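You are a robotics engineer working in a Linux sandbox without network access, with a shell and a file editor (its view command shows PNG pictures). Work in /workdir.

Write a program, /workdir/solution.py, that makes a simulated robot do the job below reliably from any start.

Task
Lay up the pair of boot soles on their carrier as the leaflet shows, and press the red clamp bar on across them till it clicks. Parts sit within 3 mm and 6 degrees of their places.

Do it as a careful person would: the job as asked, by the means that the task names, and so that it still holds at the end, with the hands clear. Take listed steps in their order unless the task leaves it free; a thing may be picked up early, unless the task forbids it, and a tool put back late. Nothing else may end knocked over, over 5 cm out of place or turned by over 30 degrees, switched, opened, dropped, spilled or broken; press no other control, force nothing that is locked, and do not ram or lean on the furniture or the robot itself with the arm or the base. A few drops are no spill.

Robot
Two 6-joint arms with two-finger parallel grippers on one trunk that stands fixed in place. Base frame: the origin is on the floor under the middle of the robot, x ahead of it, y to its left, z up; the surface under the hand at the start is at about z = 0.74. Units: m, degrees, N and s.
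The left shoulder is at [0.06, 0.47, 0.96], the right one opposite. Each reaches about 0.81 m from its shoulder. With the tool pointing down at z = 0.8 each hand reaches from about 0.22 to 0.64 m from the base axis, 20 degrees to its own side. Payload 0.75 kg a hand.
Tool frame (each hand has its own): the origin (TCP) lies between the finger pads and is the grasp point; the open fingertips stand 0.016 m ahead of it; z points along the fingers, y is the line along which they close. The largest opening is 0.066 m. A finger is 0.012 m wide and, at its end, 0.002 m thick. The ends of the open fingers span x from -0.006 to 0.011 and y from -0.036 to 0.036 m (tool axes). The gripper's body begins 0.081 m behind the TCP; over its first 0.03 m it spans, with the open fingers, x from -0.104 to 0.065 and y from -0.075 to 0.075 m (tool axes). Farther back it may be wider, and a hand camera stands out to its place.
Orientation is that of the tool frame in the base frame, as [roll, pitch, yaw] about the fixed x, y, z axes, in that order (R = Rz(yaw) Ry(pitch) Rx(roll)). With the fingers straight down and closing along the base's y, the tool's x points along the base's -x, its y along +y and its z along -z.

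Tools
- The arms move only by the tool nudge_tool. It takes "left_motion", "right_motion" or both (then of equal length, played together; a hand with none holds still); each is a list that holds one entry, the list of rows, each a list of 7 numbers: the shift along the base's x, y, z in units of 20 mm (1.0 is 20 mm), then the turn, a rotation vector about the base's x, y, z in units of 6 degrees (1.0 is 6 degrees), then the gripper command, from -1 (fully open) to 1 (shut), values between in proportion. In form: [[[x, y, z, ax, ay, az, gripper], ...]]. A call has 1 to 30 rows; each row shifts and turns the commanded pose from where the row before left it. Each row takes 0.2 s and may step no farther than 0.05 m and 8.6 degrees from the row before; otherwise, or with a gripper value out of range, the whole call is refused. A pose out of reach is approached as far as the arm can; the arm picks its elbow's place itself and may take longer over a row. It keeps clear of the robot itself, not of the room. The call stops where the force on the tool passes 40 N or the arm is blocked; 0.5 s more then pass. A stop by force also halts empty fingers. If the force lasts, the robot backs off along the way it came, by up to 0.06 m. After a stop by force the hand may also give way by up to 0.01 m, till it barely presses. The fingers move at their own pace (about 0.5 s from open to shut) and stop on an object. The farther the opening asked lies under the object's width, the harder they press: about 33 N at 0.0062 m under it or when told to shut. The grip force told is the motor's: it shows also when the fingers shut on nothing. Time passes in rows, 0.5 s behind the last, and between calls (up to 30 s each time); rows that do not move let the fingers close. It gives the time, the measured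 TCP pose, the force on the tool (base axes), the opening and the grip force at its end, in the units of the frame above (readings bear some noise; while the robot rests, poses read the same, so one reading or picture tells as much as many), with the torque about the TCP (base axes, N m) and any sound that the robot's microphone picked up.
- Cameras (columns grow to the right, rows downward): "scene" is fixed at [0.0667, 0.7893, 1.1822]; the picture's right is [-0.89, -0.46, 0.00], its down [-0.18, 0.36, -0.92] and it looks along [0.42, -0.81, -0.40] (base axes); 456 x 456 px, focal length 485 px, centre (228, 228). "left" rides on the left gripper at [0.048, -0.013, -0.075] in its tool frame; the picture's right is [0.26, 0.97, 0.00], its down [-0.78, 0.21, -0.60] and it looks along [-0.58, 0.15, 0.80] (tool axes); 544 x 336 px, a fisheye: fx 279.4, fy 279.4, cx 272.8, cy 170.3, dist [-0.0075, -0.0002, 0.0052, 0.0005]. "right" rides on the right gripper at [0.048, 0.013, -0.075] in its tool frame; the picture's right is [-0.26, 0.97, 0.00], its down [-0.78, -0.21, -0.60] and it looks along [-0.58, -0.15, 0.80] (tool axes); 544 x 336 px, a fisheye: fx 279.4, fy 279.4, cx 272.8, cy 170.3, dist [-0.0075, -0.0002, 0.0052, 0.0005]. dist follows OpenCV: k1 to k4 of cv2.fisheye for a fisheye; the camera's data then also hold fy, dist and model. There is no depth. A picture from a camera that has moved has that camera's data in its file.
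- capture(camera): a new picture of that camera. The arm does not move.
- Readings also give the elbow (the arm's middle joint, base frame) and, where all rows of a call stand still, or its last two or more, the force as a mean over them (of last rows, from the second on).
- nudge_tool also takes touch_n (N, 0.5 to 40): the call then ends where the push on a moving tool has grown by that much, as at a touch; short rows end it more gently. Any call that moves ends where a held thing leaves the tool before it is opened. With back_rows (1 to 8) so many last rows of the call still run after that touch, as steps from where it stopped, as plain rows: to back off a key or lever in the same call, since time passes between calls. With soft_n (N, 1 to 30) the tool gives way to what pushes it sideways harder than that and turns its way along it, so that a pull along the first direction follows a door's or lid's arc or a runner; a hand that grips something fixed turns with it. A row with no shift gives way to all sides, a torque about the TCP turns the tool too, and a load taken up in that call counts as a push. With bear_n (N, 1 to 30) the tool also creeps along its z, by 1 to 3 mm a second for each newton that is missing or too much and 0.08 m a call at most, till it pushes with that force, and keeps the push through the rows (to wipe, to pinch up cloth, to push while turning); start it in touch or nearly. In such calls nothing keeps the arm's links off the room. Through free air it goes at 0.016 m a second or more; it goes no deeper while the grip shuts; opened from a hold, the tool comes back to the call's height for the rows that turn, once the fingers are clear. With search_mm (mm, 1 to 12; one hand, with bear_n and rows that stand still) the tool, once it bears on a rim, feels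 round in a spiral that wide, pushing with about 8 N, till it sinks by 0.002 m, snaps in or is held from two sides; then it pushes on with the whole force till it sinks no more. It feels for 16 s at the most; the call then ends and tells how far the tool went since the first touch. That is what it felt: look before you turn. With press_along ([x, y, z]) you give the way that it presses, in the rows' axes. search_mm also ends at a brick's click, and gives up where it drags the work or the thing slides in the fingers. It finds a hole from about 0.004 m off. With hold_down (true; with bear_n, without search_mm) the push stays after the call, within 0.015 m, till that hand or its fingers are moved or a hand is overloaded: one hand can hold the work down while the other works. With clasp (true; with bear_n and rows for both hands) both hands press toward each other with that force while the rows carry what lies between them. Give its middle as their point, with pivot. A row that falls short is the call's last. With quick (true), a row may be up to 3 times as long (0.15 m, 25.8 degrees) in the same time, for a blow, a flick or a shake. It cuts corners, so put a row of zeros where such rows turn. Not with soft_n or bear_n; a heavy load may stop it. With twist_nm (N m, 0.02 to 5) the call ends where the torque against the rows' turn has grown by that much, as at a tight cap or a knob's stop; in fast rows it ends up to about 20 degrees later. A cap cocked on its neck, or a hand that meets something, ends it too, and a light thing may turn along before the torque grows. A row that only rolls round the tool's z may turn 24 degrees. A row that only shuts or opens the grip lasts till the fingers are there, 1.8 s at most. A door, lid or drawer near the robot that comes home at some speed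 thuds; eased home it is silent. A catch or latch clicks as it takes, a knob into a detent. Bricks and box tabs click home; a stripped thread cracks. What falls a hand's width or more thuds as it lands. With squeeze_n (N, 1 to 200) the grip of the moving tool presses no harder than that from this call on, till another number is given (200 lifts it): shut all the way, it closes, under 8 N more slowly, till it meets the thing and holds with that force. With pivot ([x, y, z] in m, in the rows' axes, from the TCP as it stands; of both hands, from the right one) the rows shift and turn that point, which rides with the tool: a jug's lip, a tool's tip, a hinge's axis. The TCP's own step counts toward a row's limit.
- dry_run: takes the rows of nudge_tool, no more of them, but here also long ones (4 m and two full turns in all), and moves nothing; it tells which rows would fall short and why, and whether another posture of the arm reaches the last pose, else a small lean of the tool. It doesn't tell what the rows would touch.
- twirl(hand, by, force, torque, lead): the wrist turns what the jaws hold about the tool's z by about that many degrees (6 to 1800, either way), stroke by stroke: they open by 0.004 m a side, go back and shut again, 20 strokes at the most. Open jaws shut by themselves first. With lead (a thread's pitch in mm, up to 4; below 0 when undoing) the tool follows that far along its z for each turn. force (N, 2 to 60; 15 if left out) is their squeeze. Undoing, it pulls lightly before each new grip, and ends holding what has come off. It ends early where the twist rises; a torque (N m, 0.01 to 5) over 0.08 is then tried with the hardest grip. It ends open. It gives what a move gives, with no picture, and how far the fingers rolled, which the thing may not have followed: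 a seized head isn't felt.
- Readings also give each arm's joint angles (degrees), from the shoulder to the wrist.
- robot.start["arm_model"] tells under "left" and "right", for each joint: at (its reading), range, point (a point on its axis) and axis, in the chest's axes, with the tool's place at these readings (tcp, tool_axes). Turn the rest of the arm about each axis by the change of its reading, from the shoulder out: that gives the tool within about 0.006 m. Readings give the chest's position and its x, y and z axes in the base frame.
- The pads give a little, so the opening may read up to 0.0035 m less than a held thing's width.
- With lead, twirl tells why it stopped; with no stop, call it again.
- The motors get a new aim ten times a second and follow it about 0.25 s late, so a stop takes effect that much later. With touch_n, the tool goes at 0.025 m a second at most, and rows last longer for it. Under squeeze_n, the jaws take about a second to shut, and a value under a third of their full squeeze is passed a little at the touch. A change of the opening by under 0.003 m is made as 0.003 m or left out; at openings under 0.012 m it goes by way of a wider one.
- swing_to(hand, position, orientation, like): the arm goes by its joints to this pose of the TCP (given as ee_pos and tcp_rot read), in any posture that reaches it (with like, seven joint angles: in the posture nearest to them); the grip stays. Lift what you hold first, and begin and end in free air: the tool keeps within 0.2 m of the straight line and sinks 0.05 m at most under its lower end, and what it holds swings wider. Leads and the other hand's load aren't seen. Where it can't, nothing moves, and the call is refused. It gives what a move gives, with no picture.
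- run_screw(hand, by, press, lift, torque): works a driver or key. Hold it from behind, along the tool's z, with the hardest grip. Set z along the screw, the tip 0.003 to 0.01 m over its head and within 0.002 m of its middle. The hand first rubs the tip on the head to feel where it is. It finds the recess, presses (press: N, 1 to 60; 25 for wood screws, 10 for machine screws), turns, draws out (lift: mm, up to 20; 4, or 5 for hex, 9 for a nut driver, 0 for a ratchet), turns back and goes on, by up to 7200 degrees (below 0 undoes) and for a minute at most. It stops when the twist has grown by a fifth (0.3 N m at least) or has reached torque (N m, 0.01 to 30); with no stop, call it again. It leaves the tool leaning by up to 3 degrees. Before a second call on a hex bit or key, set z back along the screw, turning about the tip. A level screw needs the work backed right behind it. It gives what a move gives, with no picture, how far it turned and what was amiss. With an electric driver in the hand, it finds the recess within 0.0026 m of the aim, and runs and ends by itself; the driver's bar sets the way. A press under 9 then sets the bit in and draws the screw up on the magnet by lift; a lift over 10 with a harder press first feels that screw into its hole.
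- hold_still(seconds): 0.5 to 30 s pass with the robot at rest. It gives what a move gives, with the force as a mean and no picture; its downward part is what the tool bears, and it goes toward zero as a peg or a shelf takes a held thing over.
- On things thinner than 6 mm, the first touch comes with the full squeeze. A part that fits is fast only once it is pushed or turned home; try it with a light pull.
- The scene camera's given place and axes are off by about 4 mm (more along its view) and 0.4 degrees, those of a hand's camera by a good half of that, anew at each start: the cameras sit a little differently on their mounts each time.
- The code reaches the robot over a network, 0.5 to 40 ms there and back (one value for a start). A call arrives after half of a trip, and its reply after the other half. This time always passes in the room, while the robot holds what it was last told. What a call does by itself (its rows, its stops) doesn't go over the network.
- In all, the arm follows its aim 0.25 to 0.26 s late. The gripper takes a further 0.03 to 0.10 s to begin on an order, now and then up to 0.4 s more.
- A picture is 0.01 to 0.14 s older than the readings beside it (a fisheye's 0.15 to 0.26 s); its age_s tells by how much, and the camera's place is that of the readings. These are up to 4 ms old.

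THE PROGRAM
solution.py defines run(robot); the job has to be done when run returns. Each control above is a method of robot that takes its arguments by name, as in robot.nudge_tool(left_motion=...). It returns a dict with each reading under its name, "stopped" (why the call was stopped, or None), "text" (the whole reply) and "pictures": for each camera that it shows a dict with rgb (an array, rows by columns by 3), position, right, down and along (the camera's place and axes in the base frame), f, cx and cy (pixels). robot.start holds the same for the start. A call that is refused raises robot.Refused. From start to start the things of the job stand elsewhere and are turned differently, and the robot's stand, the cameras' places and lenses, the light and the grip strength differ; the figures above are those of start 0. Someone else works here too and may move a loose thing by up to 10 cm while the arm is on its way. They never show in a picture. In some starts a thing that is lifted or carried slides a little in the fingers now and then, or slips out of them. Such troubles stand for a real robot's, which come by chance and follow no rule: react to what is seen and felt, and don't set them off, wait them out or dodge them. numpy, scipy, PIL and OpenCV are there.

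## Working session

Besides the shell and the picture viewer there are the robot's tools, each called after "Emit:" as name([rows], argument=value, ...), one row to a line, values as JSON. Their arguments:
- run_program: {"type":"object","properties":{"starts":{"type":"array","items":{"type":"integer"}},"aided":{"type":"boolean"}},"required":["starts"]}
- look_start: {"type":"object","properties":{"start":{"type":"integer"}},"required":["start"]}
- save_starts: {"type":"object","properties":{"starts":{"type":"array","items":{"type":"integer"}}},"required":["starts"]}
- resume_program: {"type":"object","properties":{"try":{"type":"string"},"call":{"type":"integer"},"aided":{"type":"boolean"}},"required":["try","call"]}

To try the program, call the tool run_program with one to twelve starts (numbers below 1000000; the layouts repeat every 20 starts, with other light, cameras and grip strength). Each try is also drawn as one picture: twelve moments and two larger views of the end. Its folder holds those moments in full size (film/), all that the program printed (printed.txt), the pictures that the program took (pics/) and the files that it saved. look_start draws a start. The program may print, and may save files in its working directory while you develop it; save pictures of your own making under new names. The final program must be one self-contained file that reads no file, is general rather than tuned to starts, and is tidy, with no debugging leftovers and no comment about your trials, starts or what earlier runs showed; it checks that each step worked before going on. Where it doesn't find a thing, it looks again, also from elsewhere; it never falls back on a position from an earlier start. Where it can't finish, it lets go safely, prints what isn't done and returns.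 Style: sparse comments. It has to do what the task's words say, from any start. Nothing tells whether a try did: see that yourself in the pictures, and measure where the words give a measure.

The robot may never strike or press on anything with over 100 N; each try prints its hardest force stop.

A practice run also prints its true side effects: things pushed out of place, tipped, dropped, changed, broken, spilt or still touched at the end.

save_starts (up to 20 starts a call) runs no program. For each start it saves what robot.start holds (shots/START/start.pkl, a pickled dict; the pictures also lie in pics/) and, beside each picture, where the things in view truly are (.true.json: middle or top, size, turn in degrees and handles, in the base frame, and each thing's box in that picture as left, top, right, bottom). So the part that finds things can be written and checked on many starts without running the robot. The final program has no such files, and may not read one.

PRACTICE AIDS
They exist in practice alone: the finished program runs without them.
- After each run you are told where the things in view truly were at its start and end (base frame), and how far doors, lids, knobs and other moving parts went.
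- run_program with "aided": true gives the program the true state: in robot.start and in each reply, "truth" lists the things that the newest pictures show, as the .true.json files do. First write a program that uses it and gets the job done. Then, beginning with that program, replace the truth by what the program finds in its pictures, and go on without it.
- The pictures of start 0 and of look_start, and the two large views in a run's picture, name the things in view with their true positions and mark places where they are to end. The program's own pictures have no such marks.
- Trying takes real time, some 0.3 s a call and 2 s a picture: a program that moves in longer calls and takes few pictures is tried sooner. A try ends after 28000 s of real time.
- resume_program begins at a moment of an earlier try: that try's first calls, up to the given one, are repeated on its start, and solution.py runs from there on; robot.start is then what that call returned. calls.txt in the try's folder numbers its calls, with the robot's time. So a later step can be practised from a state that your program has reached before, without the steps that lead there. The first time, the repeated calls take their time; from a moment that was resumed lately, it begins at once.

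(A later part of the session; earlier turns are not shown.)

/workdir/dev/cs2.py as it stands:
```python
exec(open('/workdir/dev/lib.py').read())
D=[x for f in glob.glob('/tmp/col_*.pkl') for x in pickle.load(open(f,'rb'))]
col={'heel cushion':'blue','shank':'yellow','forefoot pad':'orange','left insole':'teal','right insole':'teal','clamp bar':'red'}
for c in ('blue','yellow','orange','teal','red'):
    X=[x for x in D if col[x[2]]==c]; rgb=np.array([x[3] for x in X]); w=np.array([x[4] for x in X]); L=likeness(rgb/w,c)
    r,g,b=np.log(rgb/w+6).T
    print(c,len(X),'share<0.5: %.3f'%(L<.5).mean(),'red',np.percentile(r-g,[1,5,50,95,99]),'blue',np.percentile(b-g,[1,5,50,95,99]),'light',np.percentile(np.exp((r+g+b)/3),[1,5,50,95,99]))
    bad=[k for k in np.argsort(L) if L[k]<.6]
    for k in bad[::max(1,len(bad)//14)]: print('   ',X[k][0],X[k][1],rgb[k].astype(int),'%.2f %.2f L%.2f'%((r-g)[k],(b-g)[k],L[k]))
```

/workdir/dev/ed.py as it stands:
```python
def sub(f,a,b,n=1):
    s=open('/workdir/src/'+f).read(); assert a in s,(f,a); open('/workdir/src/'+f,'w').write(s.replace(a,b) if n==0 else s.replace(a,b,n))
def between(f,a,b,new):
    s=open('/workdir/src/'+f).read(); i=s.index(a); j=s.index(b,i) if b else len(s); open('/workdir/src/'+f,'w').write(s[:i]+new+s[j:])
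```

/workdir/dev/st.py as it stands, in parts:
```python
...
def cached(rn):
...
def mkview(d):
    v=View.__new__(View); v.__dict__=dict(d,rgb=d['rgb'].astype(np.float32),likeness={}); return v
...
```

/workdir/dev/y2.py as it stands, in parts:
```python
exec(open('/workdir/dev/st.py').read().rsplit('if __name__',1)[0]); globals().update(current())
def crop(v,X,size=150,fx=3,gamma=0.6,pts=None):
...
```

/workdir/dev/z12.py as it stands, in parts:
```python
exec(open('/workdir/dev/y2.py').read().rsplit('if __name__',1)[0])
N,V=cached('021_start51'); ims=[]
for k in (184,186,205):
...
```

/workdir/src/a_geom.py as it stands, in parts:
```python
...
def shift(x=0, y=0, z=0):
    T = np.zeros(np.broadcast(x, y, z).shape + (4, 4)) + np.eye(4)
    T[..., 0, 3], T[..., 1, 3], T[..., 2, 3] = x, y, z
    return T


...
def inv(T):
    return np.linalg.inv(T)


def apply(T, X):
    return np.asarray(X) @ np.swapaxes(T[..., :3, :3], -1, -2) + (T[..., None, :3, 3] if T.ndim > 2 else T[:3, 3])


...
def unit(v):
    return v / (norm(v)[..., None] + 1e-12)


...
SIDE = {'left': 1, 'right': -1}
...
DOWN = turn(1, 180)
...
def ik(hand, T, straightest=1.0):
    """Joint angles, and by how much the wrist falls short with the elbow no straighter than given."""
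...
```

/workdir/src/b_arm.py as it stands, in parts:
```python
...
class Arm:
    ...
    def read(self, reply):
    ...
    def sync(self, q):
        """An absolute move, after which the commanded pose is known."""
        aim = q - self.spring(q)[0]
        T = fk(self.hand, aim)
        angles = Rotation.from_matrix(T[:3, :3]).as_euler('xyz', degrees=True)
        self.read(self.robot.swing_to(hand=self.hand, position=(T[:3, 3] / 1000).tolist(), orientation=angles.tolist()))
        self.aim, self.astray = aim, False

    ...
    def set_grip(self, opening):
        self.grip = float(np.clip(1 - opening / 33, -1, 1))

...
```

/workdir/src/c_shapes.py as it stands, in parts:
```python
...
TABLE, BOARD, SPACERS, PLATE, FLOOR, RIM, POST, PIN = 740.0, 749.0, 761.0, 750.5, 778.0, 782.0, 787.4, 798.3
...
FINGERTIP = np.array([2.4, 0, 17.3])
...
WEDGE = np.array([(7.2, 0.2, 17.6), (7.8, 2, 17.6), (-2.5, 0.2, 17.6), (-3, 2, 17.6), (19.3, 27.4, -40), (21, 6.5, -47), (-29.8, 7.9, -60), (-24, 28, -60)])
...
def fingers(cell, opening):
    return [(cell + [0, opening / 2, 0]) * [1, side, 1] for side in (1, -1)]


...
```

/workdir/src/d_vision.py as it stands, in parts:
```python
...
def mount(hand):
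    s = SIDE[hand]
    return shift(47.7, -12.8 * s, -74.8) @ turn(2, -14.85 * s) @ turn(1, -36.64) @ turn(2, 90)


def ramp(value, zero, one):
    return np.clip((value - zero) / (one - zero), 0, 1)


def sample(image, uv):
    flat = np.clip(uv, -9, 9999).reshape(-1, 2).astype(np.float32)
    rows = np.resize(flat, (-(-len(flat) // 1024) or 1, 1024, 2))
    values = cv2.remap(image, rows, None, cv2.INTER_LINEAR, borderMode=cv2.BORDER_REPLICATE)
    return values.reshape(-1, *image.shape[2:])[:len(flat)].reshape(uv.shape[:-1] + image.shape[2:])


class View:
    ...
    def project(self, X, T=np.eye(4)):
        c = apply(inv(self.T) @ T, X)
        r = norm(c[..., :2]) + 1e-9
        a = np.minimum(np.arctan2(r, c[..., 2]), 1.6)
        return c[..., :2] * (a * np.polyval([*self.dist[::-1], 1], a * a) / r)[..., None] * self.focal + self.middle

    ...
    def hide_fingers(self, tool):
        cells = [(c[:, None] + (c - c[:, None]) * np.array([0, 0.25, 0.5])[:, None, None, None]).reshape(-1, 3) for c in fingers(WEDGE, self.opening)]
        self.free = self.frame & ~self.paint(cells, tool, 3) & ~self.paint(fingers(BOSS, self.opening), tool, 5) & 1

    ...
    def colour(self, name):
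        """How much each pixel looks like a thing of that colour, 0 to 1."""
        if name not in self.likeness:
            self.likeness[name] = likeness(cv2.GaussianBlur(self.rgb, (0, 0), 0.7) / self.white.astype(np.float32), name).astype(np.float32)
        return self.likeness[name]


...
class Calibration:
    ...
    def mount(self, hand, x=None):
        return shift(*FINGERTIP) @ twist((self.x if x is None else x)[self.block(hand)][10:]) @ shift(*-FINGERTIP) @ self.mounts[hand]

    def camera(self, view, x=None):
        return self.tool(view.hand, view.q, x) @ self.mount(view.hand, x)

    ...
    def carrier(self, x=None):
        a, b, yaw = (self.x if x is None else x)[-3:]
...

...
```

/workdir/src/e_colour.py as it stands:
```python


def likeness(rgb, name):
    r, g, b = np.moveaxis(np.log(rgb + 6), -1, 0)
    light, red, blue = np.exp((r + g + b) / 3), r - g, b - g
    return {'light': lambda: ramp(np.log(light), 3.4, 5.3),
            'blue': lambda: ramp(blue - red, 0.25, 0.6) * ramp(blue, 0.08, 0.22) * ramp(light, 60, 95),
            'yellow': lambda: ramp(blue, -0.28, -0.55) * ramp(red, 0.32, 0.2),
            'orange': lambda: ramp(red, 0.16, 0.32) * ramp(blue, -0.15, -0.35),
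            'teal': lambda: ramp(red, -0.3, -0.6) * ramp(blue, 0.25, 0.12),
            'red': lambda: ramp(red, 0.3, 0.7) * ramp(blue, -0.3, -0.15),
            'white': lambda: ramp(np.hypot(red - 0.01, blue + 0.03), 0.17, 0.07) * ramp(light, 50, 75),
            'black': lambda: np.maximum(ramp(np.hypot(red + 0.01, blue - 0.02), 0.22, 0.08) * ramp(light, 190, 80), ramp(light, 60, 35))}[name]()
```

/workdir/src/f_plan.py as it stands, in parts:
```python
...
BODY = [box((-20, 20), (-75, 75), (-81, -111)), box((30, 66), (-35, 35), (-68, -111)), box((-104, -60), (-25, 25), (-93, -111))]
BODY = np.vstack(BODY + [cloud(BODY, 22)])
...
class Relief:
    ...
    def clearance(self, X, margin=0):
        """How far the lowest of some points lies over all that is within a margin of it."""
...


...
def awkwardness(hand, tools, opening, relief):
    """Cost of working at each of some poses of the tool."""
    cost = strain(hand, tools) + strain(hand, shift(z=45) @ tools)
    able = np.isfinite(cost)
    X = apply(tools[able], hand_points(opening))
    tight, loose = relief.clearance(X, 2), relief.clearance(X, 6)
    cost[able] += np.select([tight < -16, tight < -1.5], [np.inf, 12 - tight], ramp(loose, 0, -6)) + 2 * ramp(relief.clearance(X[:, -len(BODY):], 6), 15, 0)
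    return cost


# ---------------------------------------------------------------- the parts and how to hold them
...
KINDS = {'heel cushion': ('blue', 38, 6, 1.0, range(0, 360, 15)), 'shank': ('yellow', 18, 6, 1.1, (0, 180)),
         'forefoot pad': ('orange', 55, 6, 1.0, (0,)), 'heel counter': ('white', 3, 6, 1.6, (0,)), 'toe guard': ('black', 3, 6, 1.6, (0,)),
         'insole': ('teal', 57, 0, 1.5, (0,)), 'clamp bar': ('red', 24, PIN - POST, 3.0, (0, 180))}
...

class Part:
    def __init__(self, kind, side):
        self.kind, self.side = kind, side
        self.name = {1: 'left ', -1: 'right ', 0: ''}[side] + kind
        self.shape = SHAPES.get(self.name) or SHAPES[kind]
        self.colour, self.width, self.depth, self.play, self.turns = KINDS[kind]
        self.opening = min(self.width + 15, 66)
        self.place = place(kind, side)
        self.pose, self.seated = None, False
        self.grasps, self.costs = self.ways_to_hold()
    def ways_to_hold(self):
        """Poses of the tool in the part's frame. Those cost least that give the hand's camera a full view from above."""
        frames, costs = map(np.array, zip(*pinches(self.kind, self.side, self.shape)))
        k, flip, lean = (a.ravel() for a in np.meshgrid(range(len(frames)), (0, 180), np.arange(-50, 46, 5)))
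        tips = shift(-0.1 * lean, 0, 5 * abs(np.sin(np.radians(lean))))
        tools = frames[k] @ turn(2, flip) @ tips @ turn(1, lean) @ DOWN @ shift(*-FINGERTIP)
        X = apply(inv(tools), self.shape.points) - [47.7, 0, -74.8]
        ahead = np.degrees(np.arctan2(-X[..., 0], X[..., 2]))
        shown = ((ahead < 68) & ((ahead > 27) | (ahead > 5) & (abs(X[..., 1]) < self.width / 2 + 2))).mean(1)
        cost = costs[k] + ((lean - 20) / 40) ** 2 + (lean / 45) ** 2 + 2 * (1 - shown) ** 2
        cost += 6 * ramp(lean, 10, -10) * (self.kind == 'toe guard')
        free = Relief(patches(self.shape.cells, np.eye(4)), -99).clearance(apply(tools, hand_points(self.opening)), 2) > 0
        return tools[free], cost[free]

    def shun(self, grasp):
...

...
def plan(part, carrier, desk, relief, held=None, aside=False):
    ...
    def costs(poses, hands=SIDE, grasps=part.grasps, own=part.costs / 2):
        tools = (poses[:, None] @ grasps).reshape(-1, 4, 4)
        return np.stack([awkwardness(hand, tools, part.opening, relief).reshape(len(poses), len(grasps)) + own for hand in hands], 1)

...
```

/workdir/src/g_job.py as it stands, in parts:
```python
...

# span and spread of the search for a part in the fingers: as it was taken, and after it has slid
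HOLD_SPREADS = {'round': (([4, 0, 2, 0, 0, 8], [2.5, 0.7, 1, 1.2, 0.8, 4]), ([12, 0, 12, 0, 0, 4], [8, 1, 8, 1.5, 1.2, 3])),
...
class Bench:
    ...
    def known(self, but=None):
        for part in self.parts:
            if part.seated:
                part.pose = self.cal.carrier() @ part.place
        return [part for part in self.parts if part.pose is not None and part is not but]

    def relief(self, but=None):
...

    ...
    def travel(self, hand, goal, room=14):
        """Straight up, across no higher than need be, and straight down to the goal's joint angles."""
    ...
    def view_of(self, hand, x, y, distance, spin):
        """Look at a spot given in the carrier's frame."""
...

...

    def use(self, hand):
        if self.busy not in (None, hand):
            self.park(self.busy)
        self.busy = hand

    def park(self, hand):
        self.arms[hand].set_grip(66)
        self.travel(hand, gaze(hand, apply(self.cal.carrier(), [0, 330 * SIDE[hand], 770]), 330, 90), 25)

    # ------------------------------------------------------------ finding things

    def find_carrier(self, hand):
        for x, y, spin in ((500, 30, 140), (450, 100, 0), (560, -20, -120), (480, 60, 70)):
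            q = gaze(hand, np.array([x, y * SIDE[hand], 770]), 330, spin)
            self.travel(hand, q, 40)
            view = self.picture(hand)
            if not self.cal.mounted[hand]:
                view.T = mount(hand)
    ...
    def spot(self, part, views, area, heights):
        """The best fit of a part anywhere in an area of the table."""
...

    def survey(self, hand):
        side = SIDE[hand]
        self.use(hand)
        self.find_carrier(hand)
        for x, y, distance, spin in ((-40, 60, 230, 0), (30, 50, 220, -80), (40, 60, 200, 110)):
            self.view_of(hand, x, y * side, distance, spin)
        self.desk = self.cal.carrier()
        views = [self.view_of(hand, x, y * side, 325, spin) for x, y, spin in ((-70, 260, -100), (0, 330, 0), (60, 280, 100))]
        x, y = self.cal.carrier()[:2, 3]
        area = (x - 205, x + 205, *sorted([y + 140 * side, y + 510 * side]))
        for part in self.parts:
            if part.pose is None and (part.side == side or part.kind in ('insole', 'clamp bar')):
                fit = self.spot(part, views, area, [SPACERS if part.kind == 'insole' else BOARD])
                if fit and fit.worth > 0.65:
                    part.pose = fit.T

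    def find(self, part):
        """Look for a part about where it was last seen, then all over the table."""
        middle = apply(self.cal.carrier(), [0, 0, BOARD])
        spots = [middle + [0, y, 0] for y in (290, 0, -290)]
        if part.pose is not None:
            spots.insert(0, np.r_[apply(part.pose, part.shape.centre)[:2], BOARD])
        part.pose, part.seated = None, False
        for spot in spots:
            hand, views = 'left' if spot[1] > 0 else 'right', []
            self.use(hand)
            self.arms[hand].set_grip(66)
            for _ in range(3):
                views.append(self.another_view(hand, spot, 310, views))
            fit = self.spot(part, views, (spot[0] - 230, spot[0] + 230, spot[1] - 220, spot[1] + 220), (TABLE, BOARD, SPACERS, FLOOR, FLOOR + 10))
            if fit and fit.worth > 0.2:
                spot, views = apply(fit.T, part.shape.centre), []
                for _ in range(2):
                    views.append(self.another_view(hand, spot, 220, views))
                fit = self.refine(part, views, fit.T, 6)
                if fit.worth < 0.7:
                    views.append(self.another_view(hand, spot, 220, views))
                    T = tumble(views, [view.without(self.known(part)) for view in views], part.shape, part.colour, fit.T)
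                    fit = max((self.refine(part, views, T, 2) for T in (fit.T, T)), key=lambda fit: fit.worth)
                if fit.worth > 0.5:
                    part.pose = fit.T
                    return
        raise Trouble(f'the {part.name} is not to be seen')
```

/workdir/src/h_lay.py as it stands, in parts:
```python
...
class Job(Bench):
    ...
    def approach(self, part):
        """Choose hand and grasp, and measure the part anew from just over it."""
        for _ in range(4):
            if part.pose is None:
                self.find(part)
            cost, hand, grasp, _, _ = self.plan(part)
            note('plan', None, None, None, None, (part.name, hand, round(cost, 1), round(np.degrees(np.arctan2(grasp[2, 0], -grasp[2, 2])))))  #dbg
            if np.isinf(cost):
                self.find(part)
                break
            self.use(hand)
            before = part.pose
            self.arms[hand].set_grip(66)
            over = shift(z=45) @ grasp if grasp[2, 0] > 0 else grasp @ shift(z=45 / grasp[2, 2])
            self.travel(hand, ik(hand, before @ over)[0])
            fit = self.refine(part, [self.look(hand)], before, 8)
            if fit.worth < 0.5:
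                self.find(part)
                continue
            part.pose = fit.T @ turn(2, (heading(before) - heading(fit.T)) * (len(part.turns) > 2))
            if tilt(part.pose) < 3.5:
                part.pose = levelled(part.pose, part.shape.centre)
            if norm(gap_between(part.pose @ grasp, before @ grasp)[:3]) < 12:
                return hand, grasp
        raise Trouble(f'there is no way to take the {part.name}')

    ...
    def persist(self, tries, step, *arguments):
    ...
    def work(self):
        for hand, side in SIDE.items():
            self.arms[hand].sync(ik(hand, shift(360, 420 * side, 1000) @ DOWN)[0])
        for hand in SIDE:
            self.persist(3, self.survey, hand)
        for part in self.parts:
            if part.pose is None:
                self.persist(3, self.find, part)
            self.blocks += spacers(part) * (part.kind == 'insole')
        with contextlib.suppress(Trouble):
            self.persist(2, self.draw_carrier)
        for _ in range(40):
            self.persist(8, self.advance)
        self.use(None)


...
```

```bash
cd /workdir && cat > /tmp/e.py <<'E'
exec(open('/workdir/dev/ed.py').read())
# visibility
sub('f_plan.py','''class Part:
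''','''def in_sight(hand, X, opening):
    """Which points in the tool's frame its camera sees past the fingers."""
    eye, c = mount(hand)[:3, 3], unit(apply(inv(mount(hand)), X))
    framed = (abs(unit(c[..., :2]) * np.arccos(c[..., 2:])) < [0.9, 0.56]).all(-1)
    front = np.cross(WEDGE[4] - WEDGE[1], [0, 1, 0])
    way = (WEDGE[1] - eye) @ front / ((X - eye) @ front)
    _, y, z = np.moveaxis(eye + (X - eye) * way[..., None], -1, 0)
    return framed & ~((0 < way) & (way < 1) & (0 < abs(y) - opening / 2) & (abs(y) - opening / 2 < 11 - 0.45 * z))


class Part:
''')
between('f_plan.py','''        X = apply(inv(tools), self.shape.points) - [47.7''','''        cost = costs[k]''','''        shown = np.array([in_sight(hand, apply(inv(tools), self.shape.points), self.width - 3).mean(1) for hand in SIDE])
''')
sub('f_plan.py','return tools[free], cost[free]','return tools[free], cost[:, free]')
sub('f_plan.py','''.reshape(len(poses), len(grasps)) + own for hand in hands], 1)''','''.reshape(len(poses), len(grasps)) for hand in hands], 1) + own''')
between('f_plan.py','''    tight, loose = relief''','''    return cost

''','''    body = relief.clearance(X[:, -len(BODY):], 14)
    tight, loose = np.minimum(relief.clearance(X, 2), body), relief.clearance(X, 6)
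    cost[able] += np.select([tight < -16, tight < -1.5], [np.inf, 12 - tight], ramp(loose, 0, -6)) + 2 * ramp(body, 15, 0)
''')
# colours
sub('e_colour.py',"ramp(light, 60, 95),","np.maximum(ramp(light, 60, 95), ramp(red, -0.7, -0.9)),")
between('d_vision.py','''        """How much each pixel''','''        return self.likeness[name]''','''        """How much each pixel looks like a thing of that colour, 0 to 1. A clipped channel may truly be brighter."""
        if name not in self.likeness:
            rgb = cv2.GaussianBlur(self.rgb, (0, 0), 0.7)
            clipped, rgb = ramp(rgb, 242, 252), rgb / self.white.astype(np.float32)
            self.likeness[name] = np.max([likeness(rgb + clipped * (gain * rgb.max(2, keepdims=True) - rgb), name) for gain in (1, 1.18)], 0)
''')
# parking
between('g_job.py','''    def use(self, hand):''','''    # ------------------------------------------------------------ finding''','''    def use(self, hand):
        if self.busy not in (None, hand):
            self.arms[self.busy].set_grip(66)
            self.travel(self.busy, parked(self.busy), 25)
        self.busy = hand

''')
sub('g_job.py','''# span and spread of''','''def parked(hand):
    return ik(hand, shift(360, 420 * SIDE[hand], 1000) @ DOWN)[0]


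# span and spread of''')
# survey
between('g_job.py','''    def survey(self, hand):''','''    def find(self, part):''','''    def survey(self, hand):
        """Learn the arm's errors from views of the carrier; give views of the board on its side."""
        side = SIDE[hand]
        self.use(hand)
        self.find_carrier(hand)
        for x, y, distance, spin in ((-40, 60, 230, 0), (30, 50, 220, -80), (40, 60, 200, 110)):
            self.view_of(hand, x, y * side, distance, spin)
        self.desk = self.cal.carrier()
        return [self.view_of(hand, x, y * side, 325, spin) for x, y, spin in ((-70, 260, -100), (0, 330, 0), (60, 280, 100))]

    def take_stock(self, views):
        side, (x, y) = SIDE[views[0].hand], self.cal.carrier()[:2, 3]
        area = (x - 205, x + 205, *sorted([y + 140 * side, y + 510 * side]))
        for view in views:
            view.T = self.cal.camera(view)
        for part in self.parts:
            if part.pose is None and (part.side == side or part.kind in ('insole', 'clamp bar')):
                fit = self.spot(part, views, area, [SPACERS if part.kind == 'insole' else BOARD])
                if fit and fit.worth > 0.65:
                    part.pose = fit.T

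''')
sub('g_job.py','''        spots = [middle + [0, y, 0] for y in (290, 0, -290)]''','''        spots = [middle + [0, y * (part.side or -1) * (-1 if part.kind == 'insole' else 1), 0] for y in (290, 0, -290)]''')
between('h_lay.py','''        for hand, side in SIDE.items():
            self.arms[hand].sync''','''        for part in self.parts:
            if part.pose is None:
                self.persist(3, self.find''','''        for hand in SIDE:
            self.arms[hand].sync(parked(hand))
        for views in [self.persist(3, self.survey, hand) for hand in SIDE]:
            self.take_stock(views)
''')
sub('h_lay.py','''            if fit.worth < 0.5:
                self.find(part)
                continue''','''            if fit.worth < 0.5:
                part.shun(grasp)
                self.find(part)
                continue''')
E
python3 /tmp/e.py; cat > dev/z13.py <<'E'
exec(open('/workdir/dev/y2.py').read().rsplit('if __name__',1)[0])
N,V=cached('021_start51')
for k in (184,205):
  v=mkview(V[k]); v.T=mount(v.hand); j=list(SIDE).index(v.hand)
  for kind in KINDS:
    p=Part(kind,1 if 'bar' not in kind else 0); v.opening=p.width-1; v.hide_fingers(np.eye(4))
    shown=in_sight(v.hand,apply(inv(p.grasps), p.shape.points),p.width-3).mean(1)
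    real=np.array([(sample(v.free,v.project(p.shape.points,inv(g)))>0).mean() for g in p.grasps])
    o=np.argsort(p.costs[j])[:5]
    print(v.hand,kind,'corr %.2f'%np.corrcoef(shown,real)[0,1],' | '.join('%.2f %d %s %.2f %.2f'%(p.costs[j,i],np.degrees(np.arctan2(p.grasps[i][2,0],-p.grasps[i][2,2])),apply(p.grasps[i],FINGERTIP)[:2].round(),shown[i],real[i]) for i in o))
E
python3 dev/z13.py; python3 dev/cs2.py | head -8
```

```text
left heel cushion corr -0.08 0.11 9 [-1. -0.] 1.00 0.90 | 0.11 9 [-1. -0.] 1.00 0.87 | 0.11 9 [-1.  1.] 1.00 0.90 | 0.11 9 [-0.  1.] 1.00 0.87 | 0.11 9 [-0.  1.] 1.00 0.87
left shank corr 0.13 0.38 14 [ 2. -0.] 0.65 0.85 | 0.39 14 [-2.  0.] 0.64 0.85 | 0.40 9 [ 1. -0.] 0.62 0.83 | 0.40 9 [-1.  0.] 0.62 0.85 | 0.42 19 [-2.  0.] 0.66 0.85
left forefoot pad corr 0.21 0.11 9 [0. 1.] 1.00 0.97 | 0.11 9 [-0. -1.] 1.00 0.97 | 0.13 14 [-0. -2.] 1.00 0.97 | 0.13 14 [0. 2.] 1.00 0.97 | 0.15 4 [0. 0.] 1.00 0.96
left heel counter corr 0.88 0.52 9 [58. 19.] 0.58 0.58 | 0.53 9 [50. 27.] 0.63 0.61 | 0.54 9 [62. 10.] 0.54 0.52 | 0.55 14 [51. 27.] 0.63 0.61 | 0.55 4 [57. 20.] 0.59 0.57
left toe guard corr 0.92 0.54 9 [47. 27.] 0.62 0.61 | 0.55 9 [53. 19.] 0.57 0.55 | 0.56 9 [57. 10.] 0.54 0.52 | 0.56 14 [54. 19.] 0.57 0.57 | 0.57 14 [47. 27.] 0.61 0.60
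left insole corr 0.76 0.39 4 [-22.   6.] 0.66 0.49 | 0.43 0 [-22.   6.] 0.70 0.48 | 0.46 9 [-21.   6.] 0.58 0.55 | 0.51 4 [-22.   6.] 0.57 0.54 | 0.54 9 [-23.   6.] 0.54 0.35
left clamp bar corr 0.71 0.78 9 [-1.  0.] 0.42 0.61 | 0.78 9 [ 1. -0.] 0.42 0.61 | 0.81 14 [ 2. -0.] 0.42 0.62 | 0.81 14 [-2.  0.] 0.42 0.62 | 0.82 4 [-0.  0.] 0.42 0.60
right heel cushion corr -0.16 0.11 9 [-1. -0.] 1.00 0.85 | 0.11 9 [-1. -0.] 1.00 0.88 | 0.11 9 [-1.  1.] 1.00 0.85 | 0.11 9 [-0.  1.] 1.00 0.90 | 0.11 9 [-0.  1.] 1.00 0.88
right shank corr 0.13 0.38 14 [-2.  0.] 0.65 0.82 | 0.39 14 [ 2. -0.] 0.64 0.83 | 0.40 9 [ 1. -0.] 0.62 0.82 | 0.40 9 [-1.  0.] 0.62 0.83 | 0.42 19 [-2.  0.] 0.66 0.84
right forefoot pad corr 0.20 0.11 9 [0. 1.] 1.00 0.95 | 0.11 9 [-0. -1.] 1.00 0.95 | 0.13 14 [-0. -2.] 1.00 0.96 | 0.13 14 [0. 2.] 1.00 0.96 | 0.15 4 [0. 0.] 1.00 0.95
right heel counter corr 0.88 0.52 9 [ 58. -19.] 0.58 0.58 | 0.53 9 [ 50. -27.] 0.63 0.61 | 0.54 9 [ 62. -10.] 0.54 0.52 | 0.55 14 [ 51. -27.] 0.63 0.61 | 0.55 4 [ 57. -20.] 0.59 0.57
right toe guard corr 0.92 0.54 9 [ 47. -27.] 0.62 0.61 | 0.55 9 [ 53. -19.] 0.57 0.55 | 0.56 9 [ 57. -10.] 0.54 0.52 | 0.56 14 [ 54. -19.] 0.57 0.57 | 0.57 14 [ 47. -27.] 0.61 0.60
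right insole corr 0.97 0.43 0 [-22.   6.] 0.70 0.65 | 0.50 4 [-22.   6.] 0.58 0.61 | 0.53 9 [-21.   6.] 0.55 0.49 | 0.58 4 [-22.   6.] 0.54 0.49 | 0.58 9 [-23.   6.] 0.52 0.51
right clamp bar corr 0.72 0.79 9 [-1.  0.] 0.42 0.61 | 0.79 9 [ 1. -0.] 0.42 0.61 | 0.82 14 [ 2. -0.] 0.41 0.62 | 0.82 14 [-2.  0.] 0.41 0.62 | 0.85 4 [-0.  0.] 0.41 0.61
blue 500 share<0.5: 0.016 red [-1.15 -1.11 -0.83 -0.37 -0.28] blue [0.14 0.33 0.49 0.56 0.58] light [ 50.46  69.38 126.67 181.44 204.17]
    020_start24 360 [ 54 121 111] -0.76 -0.01 L0.00
    020_start24 358 [ 50 122 111] -0.83 -0.01 L0.00
    020_start37 519 [30 67 64] -0.68 0.02 L0.00
    020_start37 515 [28 70 67] -0.76 0.01 L0.00
    021_start52 76 [183 240 254] -0.25 0.08 L0.01
    021_start52 36 [160 225 254] -0.31 0.15 L0.30
    021_start51 135 [202 238 254] -0.26 0.17 L0.35
```

```bash
cd /workdir; ls; wc -l src/*.py; cat build.sh; cat src/a_geom.py src/b_arm.py
```

```text
build.sh
dev
kin0.py
pics
runs
shots
solution.py
src
start0
v
  139 src/a_geom.py
   94 src/b_arm.py
  226 src/c_shapes.py
  266 src/d_vision.py
   13 src/e_colour.py
  186 src/f_plan.py
  303 src/g_job.py
  319 src/h_lay.py
 1546 total
#!/bin/bash
cd /workdir
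if [ "$1" = final ]; then cat src/[a-y]_*.py | grep -v '#dbg$' > solution.py; else cat src/[a-y]_*.py dev/rec.py $2 > solution.py; fi
python3 -c "import ast;ast.parse(open('solution.py').read())"
"""Lay up a pair of boot soles on their carrier and press the clamp bar on. Lengths in mm, angles in degrees."""
import contextlib
import copy

import cv2
import numpy as np
from scipy.interpolate import CubicSpline
from scipy.ndimage import gaussian_filter1d
from scipy.spatial.transform import Rotation

# ---------------------------------------------------------------- geometry


def turn(axis, angle):
    a = np.radians(angle)
    i, j = (axis + 1) % 3, (axis + 2) % 3
    T = np.zeros(np.shape(a) + (4, 4))
    T[..., axis, axis] = T[..., 3, 3] = 1
    T[..., i, i] = T[..., j, j] = np.cos(a)
    T[..., j, i] = np.sin(a)
    T[..., i, j] = -np.sin(a)
    return T


def shift(x=0, y=0, z=0):
    T = np.zeros(np.broadcast(x, y, z).shape + (4, 4)) + np.eye(4)
    T[..., 0, 3], T[..., 1, 3], T[..., 2, 3] = x, y, z
    return T


def level(x, y, z, yaw):
    return shift(x, y, z) @ turn(2, yaw)


def pose(R, p):
    T = shift(*p)
    T[:3, :3] = R
    return T


def inv(T):
    return np.linalg.inv(T)


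def apply(T, X):
    return np.asarray(X) @ np.swapaxes(T[..., :3, :3], -1, -2) + (T[..., None, :3, 3] if T.ndim > 2 else T[:3, 3])


def twist(d):
    return pose(Rotation.from_rotvec(d[3:], degrees=True).as_matrix(), d[:3])


def gap_between(A, B):
    """Shift and rotation vector that take B to A, in the common frame."""
    return np.r_[A[:3, 3] - B[:3, 3], Rotation.from_matrix(A[:3, :3] @ B[:3, :3].T).as_rotvec(degrees=True)]


def heading(T):
    return np.degrees(np.arctan2(T[..., 1, 0], T[..., 0, 0]))


def tilt(T):
    return np.degrees(np.arccos(np.clip(T[..., 2, 2], -1, 1)))


def levelled(T, point):
    return level(*apply(T, point), heading(T)) @ shift(*-point)


def wrap(a, period=360):
    return (a + period / 2) % period - period / 2


def norm(v):
    return np.linalg.norm(v, axis=-1)


def unit(v):
    return v / (norm(v)[..., None] + 1e-12)


# ---------------------------------------------------------------- kinematics

SIDE = {'left': 1, 'right': -1}
UPPER, KINK, FORE, HAND = 305.85, 11.227, 300.0, 199.8
DOWN = turn(1, 180)


def shoulder(hand):
    return np.array([60, 470 * SIDE[hand], 960.0])


def links(hand, q):
    """Frames at the six joints, then the tool's."""
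    q = np.moveaxis(np.asarray(q, float), -1, 0)
    F = [shift(*shoulder(hand)) @ turn(2, q[0])]
    F.append(F[-1] @ turn(1, q[1] + KINK))
    F.append(F[-1] @ shift(z=UPPER) @ turn(1, q[2] - KINK))
    F.append(F[-1] @ shift(z=FORE) @ turn(2, q[3]))
    F.append(F[-1] @ turn(1, q[4]))
    F.append(F[-1] @ turn(2, q[5]))
    return F + [F[-1] @ shift(z=HAND)]


def fk(hand, q):
    return links(hand, q)[-1]


def ik(hand, T, straightest=1.0):
    """Joint angles, and by how much the wrist falls short with the elbow no straighter than given."""
    W = T[..., :3, 3] - HAND * T[..., :3, 2] - shoulder(hand)
    waist = np.degrees(np.arctan2(W[..., 1], W[..., 0]))
    longest = np.sqrt(UPPER ** 2 + FORE ** 2 + 2 * UPPER * FORE * np.cos(np.radians(straightest)))
    bend = np.arccos((np.minimum(norm(W), longest) ** 2 - UPPER ** 2 - FORE ** 2) / (2 * UPPER * FORE))
    upper = np.degrees(np.arctan2(norm(W[..., :2]), W[..., 2]) - np.arctan2(FORE * np.sin(bend), UPPER + FORE * np.cos(bend)))
    M = turn(1, -upper - np.degrees(bend)) @ turn(2, -waist) @ T
    wrist = np.degrees([np.arctan2(M[..., 1, 2], M[..., 0, 2]), np.arccos(np.clip(M[..., 2, 2], -1, 1)), np.arctan2(M[..., 2, 1], -M[..., 2, 0])])
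    return np.stack([waist, upper - KINK, np.degrees(bend) + KINK, *wrist], -1), np.maximum(norm(W) - longest, 0)


def joint_axes(F):
    return np.array([f[:3, k] for f, k in zip(F, (2, 1, 1, 2, 1, 2))]), np.array([f[:3, 3] for f in F[:6]])


def jacobian(hand, q, point=(0, 0, 0)):
    """Shift of a point of the tool and turn of the tool for one degree of each joint."""
    F = links(hand, q)
    axes, origins = joint_axes(F)
    return np.vstack([np.radians(np.cross(axes, apply(F[-1], point) - origins)).T, axes.T])


def gravity(hand, q):
    """Torque of the arm's own weight at each joint, N m."""
    F = links(hand, q)
    axes, origins = joint_axes(F)
    torque = np.zeros(6)
    for mass, link, centre in ((0.79, 1, (0, 0, 208)), (0.85, 2, (0, 0, 186)), (0.9, 5, (-12, 0, 75))):
        torque[:link + 1] += (np.cross(apply(F[link], centre) - origins, [0, 0, -9.81e-3 * mass]) * axes).sum(1)[:link + 1]
    return torque


# ---------------------------------------------------------------- one soft arm


class Trouble(Exception):
    pass


class Arm:
    """Drives one arm in read joint angles, allowing for the sag and the friction of its joints."""
    SAG = np.array([0, -0.1, 0.35, 0, 0.05, 0]), np.array([0, 0.165, 0, 1.2, 0.3, -2.0])
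    BAND = np.array([0.12, 0.5, 0.28, 0.14, 0.17, 0.22]), np.array([0, 0.072, 0, 0, 0, 0])

    def __init__(self, robot, hand):
        self.robot, self.hand = robot, hand
        self.grip, self.trim, self.heard = -1.0, np.zeros(6), ''
        self.read(robot.start)
        self.aim, self.astray = self.q.copy(), True

    def read(self, reply):
        h = self.hand
        self.reply = reply
        self.heard += str(reply.get('heard') or '')
        self.opening = reply[h + '_finger_gap'] * 1000
        self.force = np.array(reply[h + '_force'])
        T = pose(Rotation.from_euler('xyz', reply[h + '_tcp_rot'], degrees=True).as_matrix(), np.array(reply[h + '_ee_pos']) * 1000)
        q = np.array(reply[h + '_joint angles'])[[0, 1, 3, 4, 5, 6]] * np.where([1, 0, 0, 1, 0, 1], -SIDE[h], 1)
        weight = np.r_[[1 / 0.08 ** 2] * 3, [1 / 0.04 ** 2] * 3]
        J = jacobian(h, q)
        self.q = q + np.linalg.solve(J.T * weight @ J + np.eye(6) / 0.04 ** 2, J.T * weight @ gap_between(T, fk(h, q)))

    def sync(self, q):
        """An absolute move, after which the commanded pose is known."""
        aim = q - self.spring(q)[0]
        T = fk(self.hand, aim)
        angles = Rotation.from_matrix(T[:3, :3]).as_euler('xyz', degrees=True)
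        self.read(self.robot.swing_to(hand=self.hand, position=(T[:3, 3] / 1000).tolist(), orientation=angles.tolist()))
        self.aim, self.astray = aim, False

    def withdraw(self):
        self.nudge([[0, 0, 0.7, 0, 0, 0, self.grip]] * 5)
        self.sync(ik(self.hand, fk(self.hand, self.q), 25)[0].clip(-170, 170))

    def spring(self, q):
        torque = gravity(self.hand, q)
        return self.SAG[0] + self.SAG[1] * torque + self.trim, self.BAND[0] + self.BAND[1] * abs(torque)

    def send(self, aims, **options):
        rows = []
        for aim in aims:
            start, count = self.aim, 0
            while True:
                count += 1
                T = fk(self.hand, np.linspace(start, aim, count + 1))
                steps = np.array([gap_between(b, a) for a, b in zip(T, T[1:])])
                if norm(steps[:, :3]).max() < 48 and norm(steps[:, 3:]).max() < 8.4:
                    break
            rows += [[*(d / [20, 20, 20, 6, 6, 6]).tolist(), float(self.grip)] for d in steps]
            self.aim = np.array(aim)
        for k in range(0, len(rows), 30):
            self.nudge(rows[k:k + 30], **options)
            if self.reply['stopped']:
                self.astray = True
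                raise Trouble(f"the {self.hand} arm stopped: {self.reply['stopped']}")

    def nudge(self, rows, **options):
        self.read(self.robot.nudge_tool(**{self.hand + '_motion': [rows]}, **options))

    def follow(self, path, free):
        """Run through joint angles, one row each; then take the tension out so that the arm does not creep. Free moves show the sag."""
        path = np.vstack([self.q, path])
        aims, way = [], np.zeros(6)
        for a, b in zip(path, path[1:]):
            sag, band = self.spring(a)
            new = np.where(abs(b - a) > 0.02, np.sign(b - a), way)
            if not aims or new[1] != way[1]:
                aims.append(a - sag + 0.8 * band * new)
            way = new
            sag, band = self.spring(b)
            aims.append(b - sag + band * way)
        self.send(aims + [aims[-1]] * 2 + [path[-1] - sag])
        if free:
            self.trim += 0.25 * (self.q - path[-1]).clip(-0.5, 0.5) * (np.ptp(path, axis=0) > 1)

    def rest(self):
        self.send([self.q - self.spring(self.q)[0]])

        self.grip = float(np.clip(1 - opening / 33, -1, 1))

    def jaws(self, opening):
        self.set_grip(opening)
        self.send([self.aim] * 2)
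```

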